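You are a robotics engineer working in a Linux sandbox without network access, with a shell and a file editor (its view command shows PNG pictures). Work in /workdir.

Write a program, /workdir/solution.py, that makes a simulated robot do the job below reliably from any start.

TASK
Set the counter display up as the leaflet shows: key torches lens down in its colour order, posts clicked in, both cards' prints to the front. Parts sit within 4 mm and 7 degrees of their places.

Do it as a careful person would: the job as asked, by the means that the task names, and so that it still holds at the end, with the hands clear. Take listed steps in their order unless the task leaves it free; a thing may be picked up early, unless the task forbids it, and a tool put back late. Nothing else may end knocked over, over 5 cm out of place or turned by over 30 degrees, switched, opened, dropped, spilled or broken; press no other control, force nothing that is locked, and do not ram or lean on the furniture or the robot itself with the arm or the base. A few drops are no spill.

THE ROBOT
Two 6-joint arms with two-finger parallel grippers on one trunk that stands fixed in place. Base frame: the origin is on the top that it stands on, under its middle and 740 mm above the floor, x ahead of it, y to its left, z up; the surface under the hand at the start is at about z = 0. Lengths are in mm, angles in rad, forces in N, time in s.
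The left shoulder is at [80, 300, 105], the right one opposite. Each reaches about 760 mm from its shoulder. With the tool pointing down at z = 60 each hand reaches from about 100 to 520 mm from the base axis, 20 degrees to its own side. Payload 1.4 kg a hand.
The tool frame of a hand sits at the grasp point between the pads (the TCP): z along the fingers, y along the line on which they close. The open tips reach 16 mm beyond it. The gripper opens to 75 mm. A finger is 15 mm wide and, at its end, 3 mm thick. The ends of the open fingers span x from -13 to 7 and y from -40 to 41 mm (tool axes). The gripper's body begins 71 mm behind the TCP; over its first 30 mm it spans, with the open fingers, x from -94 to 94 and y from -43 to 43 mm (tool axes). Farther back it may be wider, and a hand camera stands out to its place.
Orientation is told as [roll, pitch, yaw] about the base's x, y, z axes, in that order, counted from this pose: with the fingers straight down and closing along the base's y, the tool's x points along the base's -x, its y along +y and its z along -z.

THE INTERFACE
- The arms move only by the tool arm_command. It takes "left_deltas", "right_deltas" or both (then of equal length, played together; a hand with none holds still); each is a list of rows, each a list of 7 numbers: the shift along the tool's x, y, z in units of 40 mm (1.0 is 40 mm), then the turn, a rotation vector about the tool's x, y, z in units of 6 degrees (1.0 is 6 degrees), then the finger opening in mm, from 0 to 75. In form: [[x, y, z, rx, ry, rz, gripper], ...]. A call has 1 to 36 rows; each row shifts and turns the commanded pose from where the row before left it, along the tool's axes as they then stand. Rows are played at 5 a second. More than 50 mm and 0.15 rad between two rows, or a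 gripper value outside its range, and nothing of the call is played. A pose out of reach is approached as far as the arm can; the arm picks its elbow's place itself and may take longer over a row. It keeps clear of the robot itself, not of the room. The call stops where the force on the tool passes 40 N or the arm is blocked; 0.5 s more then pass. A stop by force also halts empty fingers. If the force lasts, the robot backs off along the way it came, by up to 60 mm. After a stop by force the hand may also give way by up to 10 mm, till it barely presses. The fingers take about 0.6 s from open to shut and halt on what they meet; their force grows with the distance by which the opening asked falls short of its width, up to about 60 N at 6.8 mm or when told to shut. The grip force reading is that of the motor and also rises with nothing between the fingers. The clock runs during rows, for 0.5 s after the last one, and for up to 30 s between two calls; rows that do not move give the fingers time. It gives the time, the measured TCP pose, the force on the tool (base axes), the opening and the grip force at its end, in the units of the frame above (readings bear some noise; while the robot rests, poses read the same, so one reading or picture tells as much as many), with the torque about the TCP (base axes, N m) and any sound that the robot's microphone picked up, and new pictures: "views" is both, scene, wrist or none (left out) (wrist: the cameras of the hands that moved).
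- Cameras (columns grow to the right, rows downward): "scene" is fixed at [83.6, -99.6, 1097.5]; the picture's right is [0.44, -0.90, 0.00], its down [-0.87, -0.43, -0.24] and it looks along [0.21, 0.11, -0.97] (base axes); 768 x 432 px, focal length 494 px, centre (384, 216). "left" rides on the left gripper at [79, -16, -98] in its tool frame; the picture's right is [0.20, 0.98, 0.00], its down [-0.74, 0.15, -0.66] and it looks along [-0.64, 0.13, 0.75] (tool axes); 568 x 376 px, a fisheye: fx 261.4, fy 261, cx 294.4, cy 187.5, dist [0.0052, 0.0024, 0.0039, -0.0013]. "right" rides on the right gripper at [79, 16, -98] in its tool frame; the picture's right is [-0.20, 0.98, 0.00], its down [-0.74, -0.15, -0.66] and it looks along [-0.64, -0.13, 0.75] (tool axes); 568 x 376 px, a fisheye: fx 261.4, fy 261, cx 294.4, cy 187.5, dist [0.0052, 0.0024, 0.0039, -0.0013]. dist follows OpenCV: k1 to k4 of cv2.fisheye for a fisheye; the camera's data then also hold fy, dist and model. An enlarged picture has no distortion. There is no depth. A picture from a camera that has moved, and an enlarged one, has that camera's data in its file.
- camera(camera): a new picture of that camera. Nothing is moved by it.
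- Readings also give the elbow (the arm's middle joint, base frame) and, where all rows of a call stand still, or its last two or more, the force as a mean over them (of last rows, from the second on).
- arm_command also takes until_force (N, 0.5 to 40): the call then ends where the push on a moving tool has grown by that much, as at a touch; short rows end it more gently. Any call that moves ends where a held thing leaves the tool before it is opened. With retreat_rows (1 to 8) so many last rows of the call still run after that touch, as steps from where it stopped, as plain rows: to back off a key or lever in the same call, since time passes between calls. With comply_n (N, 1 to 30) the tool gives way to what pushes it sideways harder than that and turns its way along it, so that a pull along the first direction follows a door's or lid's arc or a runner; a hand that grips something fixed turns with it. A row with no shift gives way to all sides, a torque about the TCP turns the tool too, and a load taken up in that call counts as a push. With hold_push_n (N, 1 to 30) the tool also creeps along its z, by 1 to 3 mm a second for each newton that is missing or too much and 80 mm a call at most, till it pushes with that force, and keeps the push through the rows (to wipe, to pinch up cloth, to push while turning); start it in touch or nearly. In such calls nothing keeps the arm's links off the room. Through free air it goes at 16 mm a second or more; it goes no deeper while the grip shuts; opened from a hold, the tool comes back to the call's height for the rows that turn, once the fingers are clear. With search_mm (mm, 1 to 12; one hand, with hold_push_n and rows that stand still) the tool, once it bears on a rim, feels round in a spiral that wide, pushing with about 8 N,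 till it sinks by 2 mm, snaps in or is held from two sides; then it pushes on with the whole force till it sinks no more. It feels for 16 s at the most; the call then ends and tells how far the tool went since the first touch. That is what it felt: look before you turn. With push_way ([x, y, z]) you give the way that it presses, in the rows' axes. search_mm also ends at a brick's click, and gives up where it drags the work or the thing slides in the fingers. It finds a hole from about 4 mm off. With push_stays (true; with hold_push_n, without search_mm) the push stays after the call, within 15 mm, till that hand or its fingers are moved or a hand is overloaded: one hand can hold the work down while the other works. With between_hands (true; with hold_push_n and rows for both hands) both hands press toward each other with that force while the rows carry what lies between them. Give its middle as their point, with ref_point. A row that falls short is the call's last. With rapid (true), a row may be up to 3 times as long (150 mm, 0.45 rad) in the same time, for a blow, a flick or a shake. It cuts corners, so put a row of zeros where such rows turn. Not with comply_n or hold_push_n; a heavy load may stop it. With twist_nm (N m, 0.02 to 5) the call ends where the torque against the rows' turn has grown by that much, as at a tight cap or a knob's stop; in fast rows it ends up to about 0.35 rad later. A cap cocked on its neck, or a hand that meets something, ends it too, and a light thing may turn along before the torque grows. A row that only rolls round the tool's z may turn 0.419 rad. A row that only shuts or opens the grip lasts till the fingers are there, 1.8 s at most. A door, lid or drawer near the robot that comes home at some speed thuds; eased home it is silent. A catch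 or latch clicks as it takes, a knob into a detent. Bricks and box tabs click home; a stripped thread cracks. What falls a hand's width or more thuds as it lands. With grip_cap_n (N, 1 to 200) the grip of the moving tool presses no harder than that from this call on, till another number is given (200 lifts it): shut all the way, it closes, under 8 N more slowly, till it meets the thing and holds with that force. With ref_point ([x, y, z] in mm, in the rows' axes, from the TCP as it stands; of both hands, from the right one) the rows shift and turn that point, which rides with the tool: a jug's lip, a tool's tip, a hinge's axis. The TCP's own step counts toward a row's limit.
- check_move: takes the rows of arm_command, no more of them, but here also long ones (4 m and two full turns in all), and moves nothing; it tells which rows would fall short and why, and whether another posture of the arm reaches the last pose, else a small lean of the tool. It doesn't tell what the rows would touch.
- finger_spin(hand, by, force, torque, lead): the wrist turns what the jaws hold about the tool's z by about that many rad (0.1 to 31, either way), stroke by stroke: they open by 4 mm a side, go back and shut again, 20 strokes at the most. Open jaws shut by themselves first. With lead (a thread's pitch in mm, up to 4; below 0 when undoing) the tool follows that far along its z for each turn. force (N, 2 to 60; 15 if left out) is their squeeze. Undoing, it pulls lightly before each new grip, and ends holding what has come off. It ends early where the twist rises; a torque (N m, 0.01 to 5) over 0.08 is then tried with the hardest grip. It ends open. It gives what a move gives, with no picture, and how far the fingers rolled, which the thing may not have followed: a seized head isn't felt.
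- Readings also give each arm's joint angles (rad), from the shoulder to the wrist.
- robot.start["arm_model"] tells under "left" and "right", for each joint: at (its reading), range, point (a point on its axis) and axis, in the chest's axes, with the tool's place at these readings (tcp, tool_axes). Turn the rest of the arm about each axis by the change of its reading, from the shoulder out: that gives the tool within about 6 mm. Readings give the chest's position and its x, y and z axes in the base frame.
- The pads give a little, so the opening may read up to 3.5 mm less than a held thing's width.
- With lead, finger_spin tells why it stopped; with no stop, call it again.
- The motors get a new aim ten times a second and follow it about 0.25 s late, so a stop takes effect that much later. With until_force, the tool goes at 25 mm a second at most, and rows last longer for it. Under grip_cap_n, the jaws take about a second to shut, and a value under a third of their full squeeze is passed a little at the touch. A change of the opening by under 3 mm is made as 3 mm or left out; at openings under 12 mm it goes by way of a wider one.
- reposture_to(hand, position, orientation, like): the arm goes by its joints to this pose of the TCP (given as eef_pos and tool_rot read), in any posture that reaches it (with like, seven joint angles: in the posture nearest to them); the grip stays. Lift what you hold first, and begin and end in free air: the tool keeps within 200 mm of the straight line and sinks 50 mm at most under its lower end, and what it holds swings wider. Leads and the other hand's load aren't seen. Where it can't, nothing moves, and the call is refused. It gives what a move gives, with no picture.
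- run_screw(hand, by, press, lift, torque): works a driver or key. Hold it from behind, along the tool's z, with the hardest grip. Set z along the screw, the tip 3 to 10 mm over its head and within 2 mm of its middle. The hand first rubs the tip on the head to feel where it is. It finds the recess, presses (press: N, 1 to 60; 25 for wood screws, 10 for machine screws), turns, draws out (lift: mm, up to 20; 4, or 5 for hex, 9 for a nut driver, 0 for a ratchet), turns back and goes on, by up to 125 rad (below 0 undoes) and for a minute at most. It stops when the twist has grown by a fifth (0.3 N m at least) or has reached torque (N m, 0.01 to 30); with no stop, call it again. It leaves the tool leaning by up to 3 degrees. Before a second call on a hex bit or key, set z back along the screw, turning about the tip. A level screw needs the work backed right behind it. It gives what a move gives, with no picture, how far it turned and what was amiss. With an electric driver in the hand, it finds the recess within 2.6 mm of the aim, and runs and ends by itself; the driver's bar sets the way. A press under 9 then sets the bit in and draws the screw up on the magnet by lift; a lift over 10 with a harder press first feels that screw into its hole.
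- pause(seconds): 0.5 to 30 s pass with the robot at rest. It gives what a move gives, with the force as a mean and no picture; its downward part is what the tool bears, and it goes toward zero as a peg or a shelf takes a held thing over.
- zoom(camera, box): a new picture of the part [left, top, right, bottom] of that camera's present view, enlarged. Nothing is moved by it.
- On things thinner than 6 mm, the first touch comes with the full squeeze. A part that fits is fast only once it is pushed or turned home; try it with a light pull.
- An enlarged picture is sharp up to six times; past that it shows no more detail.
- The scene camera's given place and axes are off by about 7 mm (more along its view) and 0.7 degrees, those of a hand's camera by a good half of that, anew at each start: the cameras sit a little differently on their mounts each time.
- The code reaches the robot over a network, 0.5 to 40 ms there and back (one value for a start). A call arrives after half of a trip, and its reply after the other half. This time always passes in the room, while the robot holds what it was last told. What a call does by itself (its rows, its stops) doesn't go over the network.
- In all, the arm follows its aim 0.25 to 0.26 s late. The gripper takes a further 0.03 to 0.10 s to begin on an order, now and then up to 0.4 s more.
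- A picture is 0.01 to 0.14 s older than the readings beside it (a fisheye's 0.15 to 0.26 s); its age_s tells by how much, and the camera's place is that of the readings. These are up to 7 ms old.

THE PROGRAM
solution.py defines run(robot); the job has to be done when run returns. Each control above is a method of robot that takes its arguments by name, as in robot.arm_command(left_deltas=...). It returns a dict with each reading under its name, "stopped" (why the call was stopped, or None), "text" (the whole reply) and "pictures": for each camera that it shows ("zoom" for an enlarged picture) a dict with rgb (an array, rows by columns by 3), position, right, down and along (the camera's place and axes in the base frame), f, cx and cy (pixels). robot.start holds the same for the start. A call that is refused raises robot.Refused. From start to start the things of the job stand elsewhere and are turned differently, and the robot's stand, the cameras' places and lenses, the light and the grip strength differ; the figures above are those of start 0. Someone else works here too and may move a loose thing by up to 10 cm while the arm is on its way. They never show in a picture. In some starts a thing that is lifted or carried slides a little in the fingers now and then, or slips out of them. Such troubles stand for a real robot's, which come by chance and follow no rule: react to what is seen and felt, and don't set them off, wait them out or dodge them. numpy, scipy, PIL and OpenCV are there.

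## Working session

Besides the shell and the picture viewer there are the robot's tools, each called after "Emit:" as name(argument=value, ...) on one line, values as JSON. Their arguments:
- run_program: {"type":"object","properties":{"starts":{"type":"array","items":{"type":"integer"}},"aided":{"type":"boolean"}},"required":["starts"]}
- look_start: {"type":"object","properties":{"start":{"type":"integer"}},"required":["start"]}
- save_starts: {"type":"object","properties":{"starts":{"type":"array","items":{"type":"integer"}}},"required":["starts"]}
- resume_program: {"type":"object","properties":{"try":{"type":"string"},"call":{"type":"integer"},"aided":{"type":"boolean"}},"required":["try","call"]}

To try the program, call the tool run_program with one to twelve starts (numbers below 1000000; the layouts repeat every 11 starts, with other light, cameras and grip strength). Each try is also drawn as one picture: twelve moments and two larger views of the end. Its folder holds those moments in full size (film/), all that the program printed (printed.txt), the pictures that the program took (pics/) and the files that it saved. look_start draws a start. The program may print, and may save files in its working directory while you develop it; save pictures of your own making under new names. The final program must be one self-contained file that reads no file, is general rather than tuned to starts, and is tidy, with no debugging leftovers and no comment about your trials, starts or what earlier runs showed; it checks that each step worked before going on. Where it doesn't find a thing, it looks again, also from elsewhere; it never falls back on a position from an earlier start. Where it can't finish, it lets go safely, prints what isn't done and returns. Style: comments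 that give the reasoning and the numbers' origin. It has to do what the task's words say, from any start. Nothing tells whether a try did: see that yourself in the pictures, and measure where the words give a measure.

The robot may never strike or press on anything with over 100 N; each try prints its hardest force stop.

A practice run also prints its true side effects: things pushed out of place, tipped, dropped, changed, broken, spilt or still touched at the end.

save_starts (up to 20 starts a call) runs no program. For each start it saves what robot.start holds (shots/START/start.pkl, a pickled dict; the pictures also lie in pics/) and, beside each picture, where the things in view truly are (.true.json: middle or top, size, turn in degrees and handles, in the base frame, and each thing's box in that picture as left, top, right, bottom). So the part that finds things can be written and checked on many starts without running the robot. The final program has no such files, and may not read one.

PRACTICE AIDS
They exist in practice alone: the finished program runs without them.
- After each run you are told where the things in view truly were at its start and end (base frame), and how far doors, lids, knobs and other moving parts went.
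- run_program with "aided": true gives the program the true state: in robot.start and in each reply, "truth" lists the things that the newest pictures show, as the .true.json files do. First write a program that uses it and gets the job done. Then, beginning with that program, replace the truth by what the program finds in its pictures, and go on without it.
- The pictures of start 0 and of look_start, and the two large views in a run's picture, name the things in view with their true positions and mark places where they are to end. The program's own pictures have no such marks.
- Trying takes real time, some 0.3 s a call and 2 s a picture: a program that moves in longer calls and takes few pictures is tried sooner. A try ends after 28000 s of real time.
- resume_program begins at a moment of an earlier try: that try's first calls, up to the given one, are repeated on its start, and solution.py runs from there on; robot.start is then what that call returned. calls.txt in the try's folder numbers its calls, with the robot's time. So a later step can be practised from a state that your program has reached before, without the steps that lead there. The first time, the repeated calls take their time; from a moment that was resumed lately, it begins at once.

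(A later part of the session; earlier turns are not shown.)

```bash
cd /workdir; ls; wc -l src/*.py dev/*.py; cat src/a_geom.py src/b_belief.py
```

```text
dev
old
pics
runs
shots
solution.py
src
start0
tmp
   181 src/a_geom.py
    96 src/b_belief.py
   187 src/c_arm.py
   235 src/d_parts.py
   274 src/e_fit.py
   144 src/f_find.py
   189 src/g_hand.py
   208 src/h_cell.py
    45 src/k_job.py
     5 dev/build.py
     7 dev/ed.py
    83 dev/ex.py
    23 dev/fake.py
    27 dev/h1.py
    65 dev/hooks.py
    19 dev/id1.py
    36 dev/id2.py
    19 dev/id3.py
    29 dev/id4.py
    21 dev/id5.py
    25 dev/id6.py
    18 dev/id7.py
    32 dev/id8.py
    20 dev/k0.py
    31 dev/kin.py
  1575 dev/lib.py
  1642 dev/libh.py
     7 dev/mk.py
    15 dev/montage.py
   149 dev/par.py
    16 dev/r2.py
    19 dev/rect.py
    26 dev/snap.py
    14 dev/tile.py
    29 dev/x_self.py
     7 dev/x_survey.py
  5518 total
import itertools

import cv2
import numpy as np
from scipy import ndimage
from scipy.linalg import block_diag
from scipy.sparse.csgraph import dijkstra
from scipy.spatial import ConvexHull
from scipy.spatial.transform import Rotation

# ----------------------------------------------------------------------------
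# Poses (4 x 4 matrices; mm and rad) and solids
# ----------------------------------------------------------------------------
DEG = np.pi / 180
X, Y, Z = np.eye(3)
inv = np.linalg.inv
norm = np.linalg.norm


class Trouble(Exception):
    """A step did not work out; the message tells what was seen or felt."""


class NoWay(Trouble):
    """No free and reachable motion was found; nothing has moved."""


class Dropped(Trouble):
    """A held thing has left the hand."""


def shift(x=0.0, y=0.0, z=0.0):
    T = np.eye(4)
    T[:3, 3] = x, y, z
    return T


def turn(x=0.0, y=0.0, z=0.0):
    """Rotation by the vector (x, y, z)."""
    T = np.eye(4)
    T[:3, :3] = cv2.Rodrigues(np.array([x, y, z], float))[0]
    return T


def spin(axis, angle):
    """Rotations about axis 0, 1 or 2, for an array of angles."""
    T = np.zeros(np.shape(angle) + (4, 4))
    i, j = (axis + 1) % 3, (axis + 2) % 3
    T[..., axis, axis] = T[..., 3, 3] = 1
    T[..., i, i] = T[..., j, j] = np.cos(angle)
    T[..., j, i] = np.sin(angle)
    T[..., i, j] = -T[..., j, i]
    return T


def moved(T, by):
    """The poses T, shifted in the room's axes."""
    T = T + np.zeros(np.shape(by)[:-1] + (1, 1))
    T[..., :3, 3] += by
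    return T


def on_table(x, y, yaw):
    return shift(x, y) @ turn(z=yaw)


def from_vector(d):
    T = turn(*d[3:])
    T[:3, 3] = d[:3]
    return T


def to_vector(T):
    return np.r_[T[:3, 3], Rotation.from_matrix(T[:3, :3]).as_rotvec()]


def from_axes(y, z, at):
    """The poses with these y and z axes and origins."""
    y, z, at = np.broadcast_arrays(y, z, at)
    T = np.zeros(y.shape[:-1] + (4, 4))
    T[..., :3, :] = np.stack([np.cross(y, z), y, z, at], -1)
    T[..., 3, 3] = 1
    return T


def between(A, B, t):
    """The pose a part t of the way from A to B, on a straight line."""
    return A @ from_vector(t * to_vector(inv(A) @ B))


def apart(A, B):
    """Distance and angle between two poses."""
    d = to_vector(inv(A) @ B)
    return norm(d[:3]), norm(d[3:])


def apply(T, points):
    points = np.asarray(points, float)
    return points @ np.swapaxes(T[..., :3, :3], -1, -2) + (T[..., :3, 3] if points.ndim == 1 else T[..., None, :3, 3])


def unit(v):
    return v / np.maximum(norm(v, axis=-1, keepdims=True), 1e-12)


def twist_map(T):
    """Takes a small step in a frame's own axes to a twist in the room's."""
    R, (x, y, z) = T[:3, :3], T[:3, 3]
    M = np.zeros((6, 6))
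    M[:3, :3] = M[3:, 3:] = R
    M[:3, 3:] = np.array([[0, -z, y], [z, 0, -x], [-y, x, 0]]) @ R
    return M


def box(xs, ys, zs):
    return np.array(list(itertools.product(xs, ys, zs)), float)


class Piece:
    """A convex solid of one colour: its planes, and its edges with their two faces."""

    def __init__(self, corners, colour):
        self.corners, self.colour = np.array(corners, float), colour
        hull = ConvexHull(self.corners)
        eq = hull.equations
        self.planes = eq[np.unique(eq.round(4) + 0.0, axis=0, return_index=True)[1]]
        a, k = np.nonzero((hull.neighbors > np.arange(len(eq))[:, None])
                          & ((eq[:, None, :3] * eq[hull.neighbors, :3]).sum(2) < 0.99999))
        self.edges = np.c_[hull.simplices[a, (k + 1) % 3], hull.simplices[a, (k + 2) % 3]]
        self.faces = np.stack([eq[a], eq[hull.neighbors[a, k]]], 1)


class Shape:
    """What a camera sees of a thing: a union of convex pieces. A smooth one shows only its outline."""

    def __init__(self, pieces, smooth=False):
        self.pieces, self.smooth = pieces, smooth
        self.corners = np.vstack([p.corners for p in pieces])
        self.first = np.cumsum([0] + [len(p.corners) for p in pieces])[:-1]
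        self.edges = np.vstack([p.edges + k for p, k in zip(pieces, self.first)])
        self.faces = np.vstack([p.faces for p in pieces])
        self.box = box(*zip(self.corners.min(0), self.corners.max(0)))
        self.centre = self.box.mean(0)


def block(xs, ys, zs, radius=0.0):
    """What a hand may bump into: a box with rounded upright edges, as (pose, half sizes and radius)."""
    spans = np.array([xs, ys, zs], float)
    return shift(*spans.mean(1)), np.r_[np.abs(spans[:, 1] - spans[:, 0]) / 2, radius]


def placed(T, blocks):
    return [(T @ pose, size) for pose, size in blocks]


class Obstacles:
    """Distances from balls to a set of blocks and to the table."""

    def __init__(self, blocks, floor=0.0):
        self.to_block = inv(np.array([b[0] for b in blocks])).astype(np.float32)
        self.size = np.array([b[1] for b in blocks], np.float32)
        self.floor = floor

    def distances(self, points, which=slice(None)):
        T, size = self.to_block[which], self.size[which].T[:, :, None]
        local = np.abs(T[:, :3, :3] @ points.T.astype(np.float32) + T[:, :3, 3:])
        x, y = local[:, 0] - size[0] + size[3], local[:, 1] - size[1] + size[3]
        side = np.hypot(np.maximum(x, 0), np.maximum(y, 0)) + np.minimum(np.maximum(x, y), 0) - size[3]
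        end = local[:, 2] - size[2]
        return np.hypot(np.maximum(side, 0), np.maximum(end, 0)) + np.minimum(np.maximum(side, end), 0)

    def clearance(self, centres, radii, far=40.0):
        """For each set of balls (sets x balls x 3): the least gap, up to far."""
        gap = np.minimum((centres[..., 2] - radii).min(1) - self.floor, far)
        middle = centres.mean(1)
        extent = (norm(centres - middle[:, None], axis=2) + radii).max(1)
        near = self.distances(middle) - extent < far
        for k in np.flatnonzero(near.any(1)):
            d = self.distances(centres[near[k]].reshape(-1, 3), slice(k, k + 1)).reshape(-1, centres.shape[1])
            gap[near[k]] = np.minimum(gap[near[k]], (d - radii).min(1))
        return gap
# ----------------------------------------------------------------------------
# What is believed: one Kalman filter over all poses and calibrations
# ----------------------------------------------------------------------------
class Belief:
    """The errors of all poses, with their joint covariance.

    The hands lie some degrees from where they are read, and the parts' lead-ins are under 2 mm wide. In one
    filter every look at a part also calibrates the arm that looks, and a held part and its seat that show in
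    the same picture are known to each other much better than either is known in the room."""

    def __init__(self):
        self.x, self.P = np.zeros(0), np.zeros((0, 0))

    def add(self, sigma):
        first = len(self.x)
        self.x = np.r_[self.x, np.zeros(len(sigma))]
        self.P = block_diag(self.P, np.diag(np.square(sigma)))
        return slice(first, len(self.x))

    def fade(self, part, keep, covariance):
        """Keeps a share of what is known of some errors; the rest is drawn anew with that covariance."""
        self.x[part] *= keep
        self.P[part] *= keep
        self.P[:, part] *= keep
        self.P[part, part] += (1 - keep ** 2) * covariance


def spread(xy, z, lean, yaw):
    """Standard deviations of a pose, from mm and degrees."""
    return np.array([xy, xy, z, lean * DEG, lean * DEG, yaw * DEG])


# How far a thing may have gone unseen: on the table, in a seat, and in the fingers (the tool's axes).
NUDGED = spread(4, 0.02, 0.02, 4)
LIFTED = spread(0.7, 3, 1.5, 1)
SLID = np.array([3, 0.5, 3, 1.5 * DEG, 5 * DEG, 1.5 * DEG])


class Frame:
    """An uncertain pose that may ride on a parent's."""

    def __init__(self, belief, home, sigma, parent=None):
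        self.belief, self.home, self.parent = belief, home, parent
        self.part, self.found = belief.add(sigma), True

    @property
    def local(self):
        return self.home @ from_vector(self.belief.x[self.part])

    @property
    def pose(self):
        return self.local if self.parent is None else self.parent.pose @ self.local

    def twists(self):
        """How the pose moves with each of the belief's errors (6 x errors, in the room's axes)."""
        A = np.zeros((6, len(self.belief.x))) if self.parent is None else self.parent.twists()
        A[:, self.part] = twist_map(self.pose)
        return A

    def rides_on(self, other):
        return self is other or (self.parent is not None and self.parent.rides_on(other))

    @property
    def known(self):
        return self.found and (self.parent is None or self.parent.known)


class Thing(Frame):
    """A loose part of some kind. Its slack is how far it may have gone unseen from where it is believed."""

    def __init__(self, belief, kind):
        super().__init__(belief, np.eye(4), np.ones(6))
        self.kind, self.shape, self.name = kind, kind.shape, kind.name
        self.found, self.slack = False, np.eye(6)

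    @property
    def centre(self):
        return apply(self.pose, self.shape.centre)

    def covariance(self, sigma, about=None):
        """Deviations along and about a frame (else the room's axes at the thing's middle), as a covariance."""
        B = twist_map(inv(self.pose) @ (shift(*self.centre) if about is None else about)) * sigma
        return B @ B.T

    def put(self, pose, sigma, slack, parent=None, about=None):
        """Forgets where the thing was; from now on it is at this pose, on the table or on a parent."""
        self.parent, self.home, self.found = parent, pose if parent is None else inv(parent.pose) @ pose, True
        self.belief.fade(self.part, 0.0, np.zeros((6, 6)))
        self.belief.P[self.part, self.part] = self.covariance(sigma, about)
        self.slack = self.covariance(slack, about)

    def loosen(self, share=1.0):
        self.belief.P[self.part, self.part] += share ** 2 * self.slack

    def blocks(self):
        return placed(self.pose, self.kind.blocks)
```

```bash
cd /workdir; cat src/c_arm.py
```

```text
# ----------------------------------------------------------------------------
# The arm and the hand as a model
# ----------------------------------------------------------------------------
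# From robot.start["arm_model"]: each joint's offset from the one before, its axis and its zero.
JOINTS = [((0, 0, 0), 2, 0), ((20, 0, 105), 1, 0), ((0, 0, 264), 1, -np.pi / 2),
          ((245, 0, 60), 1, -np.pi / 2), ((0, 0, -74), 0, 0), ((0, 0, 0), 2, 0)]
POINTING_DOWN = np.diag([-1.0, 1, -1, 1])
FLANGE = shift(-44, 0, -166.3) @ POINTING_DOWN
# The joints' ranges, narrowed where the arm would swing behind the robot, fold up or stretch out straight.
LOWEST = np.array([-1.9, -1.2, 0.65, -1.535, -1.535, -2.059])
HIGHEST = np.array([1.9, 2.059, 2.95, 1.535, 1.535, 2.059])

# A finger, measured in the hand cameras' pictures. At each z of the tool: its back and front x, and its inner
# and outer face, counted from half the opening.
FINGER = np.array([[15.7, -4.8, 6.6, 0.0, 2.5], [-11.5, -27.5, 7.0, 0.4, 7.0], [-35.0, -47.6, 7.2, 1.8, 16.2],
                   [-52.2, -72.6, 7.0, 3.6, 24.6], [-60.7, -82.0, 7.0, 3.7, 24.7]])
TIP = FINGER[0, 0]
FINGER_BACK = np.array([-0.34, 0, -0.94])  # along the wedge's middle
PALM = ((-94, 5), (-45, 45), (-100, -62))
HAND_ENDS = np.array([(x, s * y, z, r) for s in (1, -1) for x, y, z, r in (
    (0, 38, TIP, 0), (85, 8, -105, 29), (-94, 45, -62, 0), (5, 45, -62, 0), (-76, 27, -83, 20))])
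# Balls (x, y, z, radius) round the links, in the frames of joints 2 to 4; sizes from the scene pictures.
LINK_BALLS = {1: [(0, 0, z, 45) for z in (60, 110, 160, 210)] + [(0, 0, 264, 55)],
              2: [(45, 0, 45, 50)] + [(x, 0, 60, 40) for x in (100, 150, 200)],
              3: [(0, 0, 0, 48), (40, 0, -35, 38), (45, 0, -74, 38), (0, 0, -74, 38)]}


def joint_frames(q):
    """The frames of the six joints and of the tool over the arm's foot, for an array of postures."""
    frames, T = [], np.eye(4)
    for i, (offset, axis, zero) in enumerate(JOINTS):
        T = T @ shift(*offset) @ spin(axis, q[..., i] + zero)
        frames.append(T)
    return frames + [T @ FLANGE]


def joint_angles(T):
    """The postures, elbow up, that put the tool at the poses T over the arm's foot; NaN out of reach."""
    wrist = T @ inv(FLANGE)
    x, y, z = np.moveaxis(wrist[..., :3, 3], -1, 0)
    q1 = np.arctan2(y, x)
    M = spin(2, -q1) @ wrist
    pitch = np.arctan2(M[..., 0, 2], M[..., 2, 2])
    r, h = np.hypot(x, y) + 74 * np.sin(pitch) - 20, z + 74 * np.cos(pitch) - 105
    upper, fore, d = 264, np.hypot(245, 60), np.hypot(r, h)
    with np.errstate(invalid="ignore"):
        q2 = np.arctan2(r, h) - np.arccos((upper ** 2 + d ** 2 - fore ** 2) / (2 * upper * d))
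        q3 = np.pi - np.arccos((upper ** 2 + fore ** 2 - d ** 2) / (2 * upper * fore)) + np.arctan2(60, 245)
    return np.stack([q1, q2, q3, pitch - q2 - q3 + np.pi, np.arcsin(np.clip(-M[..., 1, 2], -1, 1)),
                     np.arctan2(M[..., 1, 0], M[..., 1, 1])], -1)


def leeway(q):
    """How far each posture is from a joint's end or from folding the hand into the arm (rad); negative beyond."""
    postures = np.reshape(q, (-1, 6))
    spare = np.nan_to_num(np.minimum(postures - LOWEST, HIGHEST - postures).min(1), nan=-1.0)
    near = spare > -0.05
    frames = joint_frames(postures[near])
    # By check_move, the robot keeps its hand this far from the axes of its first link and of its upper arm.
    for T, length, radius in ((frames[0], 100, 82), (frames[1], 264, 54)):
        p = apply(inv(T) @ frames[6], HAND_ENDS[:, :3])
        p[..., 2] -= p[..., 2].clip(0, length)
        spare[near] = np.minimum(spare[near], (norm(p, axis=2) - HAND_ENDS[:, 3] - radius).min(1) / 200)
    return spare.reshape(np.shape(q)[:-1])


def finger_points(levels, pitch):
    """Points on both faces of the finger that lies toward +y, with the jaws shut."""
    points = []
    for z in levels:
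        back, front, inner, outer = (np.interp(-z, -FINGER[:, 0], FINGER[:, k]) for k in range(1, 5))
        points.append(box(np.linspace(back, front, 2 + int((front - back) / pitch)), (inner, outer), [z]))
    return np.vstack(points)


class Arm(Frame):
    """The true pose of a hand's tool, as it follows from the joints' readings and the belief."""

    FINE = finger_points((TIP, 12, 8, 3, -3, -11.5, -20, -28, -35, -44, -52.2, -60.7), 8)
    COARSE = finger_points((TIP, 2, -11.5, -35, -52.2), 30)
    # Found by watching one part from many postures: the gears' play, and how the joints yield per metre of
    # level lever to the hand's weight. Whatever else the model lacks also goes into the play.
    PLAY = np.array([0.1, 0.05, 0.06, 0.15, 0.2, 0.4]) * DEG
    SAG = np.array([0, 0.011, 0.014, 0.075, 0.11, 0])

    def __init__(self, belief, side, foot):
        super().__init__(belief, foot, spread(8, 3, 0.8, 0.3))
        self.side = side
        self.zeros = belief.add(np.array([1, 1, 1, 3, 3, 3]) * DEG)
        self.sag = belief.add(0.6 * self.SAG + 1e-4)
        self.play = belief.add(self.PLAY)
        self.q, self.levers, self.opening = np.zeros(6), np.zeros(6), 75.0
        self.camera = self.held = None
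        self.cached = (None, None)

    def read(self, reading):
        """Takes the tool's pose as the motors tell it."""
        q = joint_angles(inv(self.home) @ reading)
        travel = np.abs(q - self.q).max()
        self.belief.fade(self.play, np.exp(-travel / 0.4 - min(travel / 0.05, 1) * 0.15), np.diag(self.PLAY ** 2))
        self.q, self.levers = q, self.levers_at(q)

    @staticmethod
    def levers_at(q):
        frames = joint_frames(q)
        weight = apply(frames[6], (-44, 0, -100))
        return np.stack([np.cross(T[..., :3, joint[1]], T[..., :3, 3] - weight)[..., 2]
                         for T, joint in zip(frames, JOINTS)], -1) / 1000

    def errors(self, levers):
        x = self.belief.x
        return x[self.zeros] + x[self.play] + (self.SAG + x[self.sag]) * levers

    def frames_at(self, q):
        foot = self.local
        return [foot @ T for T in joint_frames(q + self.errors(self.levers_at(q)))]

    def frames(self):
        q = self.q + self.errors(self.levers)
        key = q.tobytes() + self.belief.x[self.part].tobytes()
        if key != self.cached[0]:
            self.cached = (key, self.local @ np.array(joint_frames(q)))
        return self.cached[1]

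    @property
    def pose(self):
        return self.frames()[6]

    def twists(self):
        A = np.zeros((6, len(self.belief.x)))
        A[:, self.part] = twist_map(self.local)
        joints = np.array([twist_map(T)[:, 3 + joint[1]] for T, joint in zip(self.frames(), JOINTS)]).T
        A[:, self.zeros] = A[:, self.play] = joints
        A[:, self.sag] = joints * self.levers
        return A

    def posture(self, poses):
        """The readings at which the tool truly has these poses."""
        q = joint_angles(inv(self.local) @ poses)
        return q - self.errors(self.levers_at(q))

    def reading(self, q):
        return self.home @ joint_frames(q)[6]

    def hand_balls(self, opening, fine=False, load=()):
        """Centres (in the tool's frame, for each opening) and radii of balls round the hand and its load."""
        finger, eye = self.FINE if fine else self.COARSE, apply(self.camera.local, (0, 0, -10))
        balls = [(*p, 0) for p in np.vstack([finger, finger * [1, -1, 1]])]
        balls += [(*p, 3) for p in box((-94, -60, -28, 5), (-45, 0, 45), [-62])]
        balls += [(*p, 23) for p in box((-76, -44, -13), (-27, 0, 27), [-83])] + [(-44, 0, -125, 39), (*eye, 24)]
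        balls += [(*(eye * t + np.array([-15, 0, -120]) * (1 - t)), 16) for t in (0.25, 0.5, 0.75)]
        balls = np.array(balls + [(*p, 0) for p in load], float)
        sides = np.r_[np.repeat([0.5, -0.5], len(finger)), np.zeros(len(balls) - 2 * len(finger))]
        return balls[:, :3] + np.multiply.outer(opening, sides)[..., None] * Y, balls[:, 3]

    def hand_clearance(self, tools, obstacles, opening, fine=False):
        centres, radii = self.hand_balls(opening, fine)
        return obstacles.clearance(apply(tools, centres), radii)

    def clearance(self, q, obstacles, opening, fine=False, load=()):
        """The least gap to the obstacles for each posture; load holds points of a held thing."""
        frames = self.frames_at(q)
        centres, radii = self.hand_balls(opening, fine, load)
        links = np.concatenate([apply(frames[k], np.array(balls)[:, :3]) for k, balls in LINK_BALLS.items()], 1)
        return np.minimum(obstacles.clearance(apply(frames[6], centres), radii),
                          obstacles.clearance(links, np.array([ball[3] for balls in LINK_BALLS.values() for ball in balls])))

    def hand_blocks(self, opening):
        """The hand as an obstacle, in the tool's frame. A finger's wedge is a stack of thin blocks."""
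        blocks = [block(*PALM), block((-78, -10), (-34, 34), (-166, -100), 34)]
        levels = (TIP, 9, 2, -5, -12, -20, -28, -36, -48, -62)
        for end, root in zip(levels, levels[1:]):
            points = finger_points((end, root), 100) + [0, opening / 2, 0]
            xs, ys, zs = np.array([points.min(0), points.max(0)]).T
            blocks += [block(xs, side * ys, zs) for side in (1, -1)]
        eye = self.camera.local
        return blocks + placed(eye, [block((-14, 14), (-14, 14), (-26, 3))]) + [
            block((-15, eye[0, 3]), sorted((eye[1, 3] * 1.5, -eye[1, 3] / 2)), (-128, -102))]

    def blocks(self, q=None, opening=None):
        """The whole arm as an obstacle."""
        frames = self.frames() if q is None else self.frames_at(q)
        blocks = placed(frames[6], self.hand_blocks(self.opening if opening is None else opening))
        for k, balls in LINK_BALLS.items():
            blocks += placed(frames[k], [block((x - r, x + r), (y - r, y + r), (z - 0.8 * r, z + 0.8 * r), r)
                                         for x, y, z, r in balls])
        return blocks
```

```bash
cd /workdir; cat src/d_parts.py
```

```text
# ----------------------------------------------------------------------------
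# The parts. All sizes were measured by fitting these shapes to close pictures. Each has its origin in the
# middle of its underside, x to the right and y to the back as it stands in the display.
# ----------------------------------------------------------------------------
COLOURS = {"table": (135, 155, 168), "navy": (70, 76, 100), "black": (62, 62, 60), "white": (215, 212, 200),
           "grey": (135, 135, 133), "red": (200, 55, 50), "yellow": (220, 178, 45), "green": (70, 170, 80),
           "purple": (150, 95, 190), "blue": (45, 75, 150), "print": (175, 172, 160)}
TORCH_COLOURS = ("red", "yellow", "green", "purple")
HALF_TURN = turn(z=np.pi)
BASE_TOP, RACK_TOP, POST_LENGTH, GROOVE_FOOT, CUP_DEPTH = 9.8, 6.0, 155.0, 92.0, 15.0
CUPS = (-72, -24, 24, 72)
LEAFLET_LEAN = turn(x=-31.2 * DEG)
LEAFLET_DISCS = apply(LEAFLET_LEAN, [(x, 0, z) for z in (55.1, 31.3) for x in (66, 89.2, 112.4, 135.2)])


def plate(hx, hy, radius, top, y=0.0):
    arc = radius * np.array([(np.cos(a) - 1, np.sin(a) - 1) for a in np.linspace(0, np.pi / 2, 5)]) + [hx, hy]
    return [(sx * u, y + sy * v, z) for u, v in arc for sx, sy, z in box((1, -1), (1, -1), (0, top))]


def wall(thickness, foot, top, lead):
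    """The section of a wall round a seat, from the inside out, with its chamfered lead-in."""
    return [(0, foot), (thickness, foot), (thickness, top), (lead, top), (0, top - 1.15 * lead)]


def collar(x, y, hx, hy, section):
    """Four walls round a seat with the inner half sizes hx and hy."""
    outer = section[1][0]
    return ([[(x + e * (hx + outer), y + s * (hy + u), z) for u, z in section for e in (1, -1)] for s in (1, -1)]
            + [[(x + s * (hx + u), y + e * hy, z) for u, z in section for e in (1, -1)] for s in (1, -1)])


def cup(x, foot, sides=20):
    # The polygon is a little wider than the circle, so that it has the same mean radius.
    angles, wider = np.linspace(0, 2 * np.pi, sides + 1), 1 + (np.pi / sides) ** 2 / 3
    return [[(x + wider * (13.63 + u) * np.cos(a), wider * (13.63 + u) * np.sin(a), z)
             for u, z in wall(3.37, foot, foot + CUP_DEPTH, 1.6) for a in pair] for pair in zip(angles, angles[1:])]


def oval(hx, front, back, z, power=2.0, sides=20):
    """A level section; a power over 2 makes it squarer than an ellipse."""
    angles = np.arange(sides) * 2 * np.pi / sides
    c, s = np.cos(angles), np.sin(angles)
    r = (np.abs(c) ** power + np.abs(s) ** power) ** (-1 / power)
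    return np.c_[hx * r * c, (back + front) / 2 + (back - front) / 2 * r * s, np.full(sides, z)]


def painted(solids, colour):
    return [Piece(corners, colour) for corners in solids]


def outline_of(blocks, colour):
    """A rough shape from blocks."""
    return Shape([Piece(apply(T, np.array(plate(hx, hy, r, 2 * hz)) - [0, 0, hz]), colour) for T, (hx, hy, hz, r) in blocks])


def pinches(at, closing, approach, width, depth, leans, cost=0.0, room=8.0):
    """Grasps (tool pose, width, opening, cost) that take a spot depth mm behind the fingertips.

    A positive lean tilts the hand toward its camera. The finger is a wedge whose middle runs 20 degrees off
    the tool's z, so a lean near that centres it on the spot and gives the camera its best view."""
    pad = shift(*(-FINGER_BACK * depth - (1, 0, TIP)))
    return [(from_axes(sign * np.array(closing), approach, np.array(at, float)) @ turn(y=-lean * DEG) @ pad,
             width, min(width + 2 * room, 75), cost + ((lean - 15) / (35 if lean > 15 else 25)) ** 2)
            for sign in (1, -1) for lean in leans]


def level(angle):
    return np.array([np.cos(angle * DEG), np.sin(angle * DEG), 0])


def lying(shape, *turns):
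    """The poses in which a shape rests on the table after these turns."""
    return [moved(T, -Z * apply(T, shape.corners)[:, 2].min()) for T in turns]


class Kind:
    """One sort of part: how it looks, what room it takes, how it rests and how it may be taken."""

    def __init__(self, name, shape, blocks, rests=(np.eye(4),), grasps=(), squeeze=25, twins=(np.eye(4),), signs=None):
        self.name, self.shape, self.blocks, self.rests = name, shape, blocks, rests
        self.grasps, self.squeeze, self.twins = list(grasps), squeeze, twins
        # It is sought by the colours in signs and by a rough shape. It most likely rests in the first way.
        self.oddness = [0.0] + [0.2 if T[2, 2] ** 2 > 0.9 else 0.1 for T in rests[1:]]
        self.yaws = (0, 360)
        colour = shape.pieces[0].colour
        self.signs = signs or (("white", "grey") if colour in ("white", "grey") else (colour,))
        self.sketch = shape if len(shape.pieces) < 12 else outline_of(blocks, colour)
        # Points along the blocks' edges, for the room that it needs while it is carried.
        points = []
        for T, size in blocks:
            for k in range(3):
                spans = [(-h, h) for h in size[:3]]
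                spans[k] = np.linspace(-size[k], size[k], 2 + int(size[k] / 15))
                points.append(apply(T, box(*spans)))
        self.points = np.unique(np.vstack(points).round(3), axis=0)


LEANS = (-45, -30, -15, 0, 12, 24, 36, 48, 60)
ALL_LEANS = range(-60, 121, 15)
ON_SIDES = (turn(x=np.pi / 2), turn(x=-np.pi / 2))
BOTH_WAYS = (np.eye(4), HALF_TURN)


def base_kind():
    solids = [plate(116, 72, 6, BASE_TOP)] + collar(0, -63.2, 40.6, 2, wall(3.7, BASE_TOP, 19.6, 1.5))
    blocks = [block((-116, 116), (-72, 72), (0, BASE_TOP), 6), block((-44.3, 44.3), (-68.9, -57.5), (0, 19.6))]
    for y in (20.9, -29.1):
        solids += collar(0, y, 96.65, 20.63, wall(3.2, BASE_TOP, 14.7, 1.2))
    for x in (-100, 100):
        solids += collar(x, 59.05, 9.2, 7.2, wall(3.6, BASE_TOP, 30, 1.5))
        blocks += [block((x - 12.8, x + 12.8), (48.2, 69.9), (0, 30)), block((0.966 * x, x), (-53, 44.7), (0, 14.7))]
    blocks += [block((-100, 100), ys, (0, 14.7)) for ys in ((-53, -49.7), (-8.5, 0.3), (41.5, 44.7))]
    # It is too wide for the hand; the two ribs between its pockets run over its centre of mass.
    grasps = pinches((0, -4.1, 13.4), Y, -Z, 8.8, 1.5, (0, 8, 16), room=9)
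    return Kind("base", Shape(painted(solids, "navy")), blocks, grasps=grasps, squeeze=60)


def step_kind(name, height):
    deck = height - CUP_DEPTH
    shape = Shape(painted([box((-96, 96), (-20, 20), (0, deck))] + [p for x in CUPS for p in cup(x, deck)], "white"))
    blocks = [block((-96, 96), (-20, 20), (0, deck))] + [block((x - 17, x + 17), (-17, 17), (deck, height), 17) for x in CUPS]
    grasps = pinches((0, 0, max(deck - 10, 5)), Y, -Z, 40, 8 if deck > 15 else 1.5, LEANS, room=6)
    for x, angle in itertools.product(CUPS[1:3], range(0, 180, 30)):
        grasps += pinches((x, 0, height - 5), level(angle), -Z, 34, 6, LEANS, 0.5 + deck / 30, room=4.5)
    for side in (Y, -Y):  # for a step that lies on its side
        grasps += pinches((0, 0, deck / 2) + 8 * side, Z, -side, deck, 8, LEANS, 2, room=6)
    grasps += pinches((0, 0, deck / 2), Y, Z, 40, 8, LEANS, 2, room=6)
    return Kind(name, shape, blocks, lying(shape, np.eye(4), *ON_SIDES, turn(x=np.pi)), grasps, 35, BOTH_WAYS)


def torch_kind(colour):
    """Its z runs from the lens to the tail, and its white crank lies toward -y."""
    head = [oval(r, -r, r, z) for r, z in ((12.7, 0), (12.45, 7), (12.05, 14), (10.4, 22))]
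    body = [oval(*s, 2.3) for s in ((9.9, -10, 10.4, 22), (10, -13.5, 14.6, 26), (10.5, -14.5, 17, 31), (11, -15, 18.2, 38),
                                    (11, -15, 18.1, 45), (10.3, -14.6, 16.9, 51), (8.3, -12.2, 14.6, 56),
                                    (6.2, -7.9, 11.3, 59.5), (2.8, -1.8, 6.7, 62.4))]
    rim = oval(5.6, 22, 59, 0, 3)[:, :2]
    crank = [(x, -12.4, z) for x, z in rim] + [
        (0.82 * x, -17.7 + 2.6 * max(0, (z - 40.5) / 18.5) ** 2 - 0.024 * (z - 40.5), 40.5 + 0.95 * (z - 40.5)) for x, z in rim]
    lens = np.vstack([oval(8.9, -8.9, 8.9, z) for z in (-0.05, 1)])
    shape = Shape(painted([np.vstack(head), np.vstack(body)], colour) + [Piece(crank, "white"), Piece(lens, "white")], True)
    blocks = [block((-12.6, 12.6), (-12.6, 12.6), (0, 23), 12.6), block((-11, 11), (-15, 18), (25, 56), 10),
              block((-7, 7), (-10, 13), (56, 62.5), 6), block((-5.5, 5.5), (-18, -12), (22, 59), 3)]
    # It lies on its head's rim and its body, rolled 15 degrees toward the crank.
    rests = [shift(z=12.6) @ turn(y=93 * DEG) @ turn(z=roll * DEG) for roll in (165, 15)] + [np.eye(4)]
    # The flats of the body are for setting it in; the head is for picking it up. Neither touches the crank or
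    # the switch beside the neck.
    grasps = [(T, w, o, cost + 3 * (T[1, 0] > 0)) for T, w, o, cost in pinches((0, 0, 42), X, -Z, 22, 10, (0, 15, 25, 35, 50))]
    for angle in (-30, -15, 0, 15, 30, 150, 165, 180, 195, 210):
        grasps += pinches((0, 0, 8), level(angle + 90), -level(angle), 24.8, 7.5, LEANS)
    return Kind(colour + " torch", shape, blocks, rests, grasps, 20)


def post_kind():
    top = POST_LENGTH
    lips = [[(x * hx, s * y, z) for x in (1, -1) for hx, y, z in (
        (9, 2.1, GROOVE_FOOT), (9, 7, GROOVE_FOOT), (9, 7, top - 3), (9, 2.1, top - 3), (8, 6, top), (8, 3.65, top))] for s in (1, -1)]
    web = [(x * hx, s * 2.1, z) for x in (1, -1) for s in (1, -1) for hx, z in ((3.1, GROOVE_FOOT), (3.1, top - 3.2), (1.55, top))]
    shape = Shape(painted([box((-9, 9), (-7, 7), (0, GROOVE_FOOT)), web] + lips, "white"))
    grasps = []
    for closing, across, width in ((X, Y, 18), (Y, X, 14)):
        grasps += pinches((0, 0, top - 16), closing, -Z, width, 10, LEANS + (75,))
        for side in (across, -across):
            grasps += pinches((0, 0, 85), closing, side, width, 3.5, LEANS, 2)
    return Kind("post", shape, [block((-9, 9), (-7, 7), (0, top))],
                lying(shape, np.eye(4), ON_SIDES[0], turn(y=np.pi / 2)), grasps, 40, BOTH_WAYS)


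def card_kind(name, hx, height, prints):
    """A card with the patches of its print, (colour, corners), on the side toward -y."""
    face = [(s * x, z) for s in (1, -1) for x, z in ((hx - 2, 0), (hx, 2), (hx, height))]
    pieces = [Piece([(x, y, z) for x, z in face for y in (-1.5, 1.5)], "white")]
    pieces += [Piece([(x, y, z) for x, z in corners for y in (-1.52 - 0.01 * k, -1.4)], colour)
               for k, (colour, corners) in enumerate(prints)]
    shape = Shape(pieces)
    grasps = pinches((0, 0, height - 5), Y, -Z, 3, 5, range(-60, 61, 10), room=7)
    for side in (Y, -Y):  # for a card that lies flat
        grasps += pinches((0, 0, height / 2) + 0.3 * side, Z, -side, height, 0.5, (0,), 4, room=6)
    return Kind(name, shape, [block((-hx, hx), (-1.5, 1.5), (0, height))], lying(shape, *ON_SIDES), grasps, 20,
                signs=["white", "grey"] + [colour for colour, _ in prints])


def cap_kind():
    shape = Shape([Piece([(a * x, b * y, z) for a in (1, -1) for b in (1, -1)
                          for x, y, z in ((12, 10, 0), (12, 10, 12), (8.5, 6.5, 16))], "navy")])
    grasps = []
    for closing, width in ((X, 24), (Y, 20)):
        grasps += pinches((0, 0, 8), closing, -Z, width, 4, range(-45, 226, 15))
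    rests = lying(shape, np.eye(4), ON_SIDES[0], turn(y=np.pi / 2), turn(x=np.pi))
    return Kind("cap", shape, [block((-12, 12), (-10, 10), (0, 16))], rests, grasps, 20, BOTH_WAYS)


def rack_kind():
    """The holder in which the posts and cards stand at first; its origin is under the price card."""
    solids, blocks = [plate(124, 44, 3, RACK_TOP, 26)], [block((-124, 124), (-18, 70), (0, RACK_TOP))]
    grasps = []
    for x, y, hx, hy, top in ((-100, 0, 9.8, 7.8, 26), (100, 0, 9.8, 7.8, 26), (0, 0, 40.8, 2.1, 16), (0, 52, 97.2, 2.1, 20)):
        solids += collar(x, y, hx, hy, wall(3.2, RACK_TOP, top, 1.2))
        blocks.append(block((x - hx - 3.2, x + hx + 3.2), (y - hy - 3.2, y + hy + 3.2), (0, top)))
        if x:
            grasps += pinches((x, 0, 18), X, -Z, 26, 6, LEANS) + pinches((x, 0, 18), Y, -Z, 22, 6, LEANS)
    return Kind("rack", Shape(painted(solids, "grey")), blocks, grasps=grasps, squeeze=60)


def patch(xs, zs):
    return list(itertools.product(xs, zs))


def leaflet_kind():
    """A leaning board. Its panel "FROM ABOVE" is a dark frame round two pale strips, with a disc for each torch."""
    def sheet(xs, zs, layer, colour):
        return Piece(apply(LEAFLET_LEAN, box(xs, (-0.05 * layer, 1), zs)), colour)

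    panel = [sheet((45.4, 155.7), (10.3, 78.8), 1, "navy")] + [sheet((55, 146), zs, 2, "print") for zs in ((22.5, 40), (46.5, 64))]
    kind = Kind("leaflet", Shape([sheet((-211.5, 211.5), (0, 300), 0, "white")] + panel),
                placed(LEAFLET_LEAN, [block((-214, 214), (-2, 150), (0, 303))]), signs=("navy", "black"))
    kind.sketch = Shape([sheet((33, 168), (2, 86), 0, "white")] + panel)
    kind.yaws = (-130, -49)  # it faces the robot
    return kind


BASE, RACK, POST, CAP, LEAFLET = base_kind(), rack_kind(), post_kind(), cap_kind(), leaflet_kind()
LOW_STEP, TALL_STEP = step_kind("low step", 23), step_kind("tall step", 47)
TORCHES = {colour: torch_kind(colour) for colour in TORCH_COLOURS}
HEADER = card_kind("header card", 96.5, 60, [("blue", patch((-96, 96), (0.5, 59.5))), ("yellow", [(-66, 26), (-66, 36), (96, 57), (96, 4)])])
PRICE = card_kind("price card", 40, 34, [("red", patch((-37, 37), (3, 31)))])
FINGER_SHAPES = [Shape(painted([finger_points(pair, 100) * [1, side, 1] for pair in zip(FINGER[:, 0], FINGER[1:, 0])], "black"))
                 for side in (1, -1)]
WRIST_SHAPE = outline_of([block(*PALM), block((-77, -11), (-33, 33), (-166, -100), 33)], "black")
CAMERA_SHAPES = {side: Shape(painted([box((68, 108), (y - 18, y + 18), (-132, -92)),
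                                      np.vstack([box([75], (y - 9, y + 9), (-128, -108)), box([-15], (-9, 9), (-135, -110))])], "black"))
                 for side, y in (("left", -16), ("right", 16))}
LINK_SHAPES = {k: Shape([Piece(np.vstack([box(*[(v - 0.9 * r, v + 0.9 * r) for v in ball]) for *ball, r in balls]), "black")])
               for k, balls in LINK_BALLS.items()}
```

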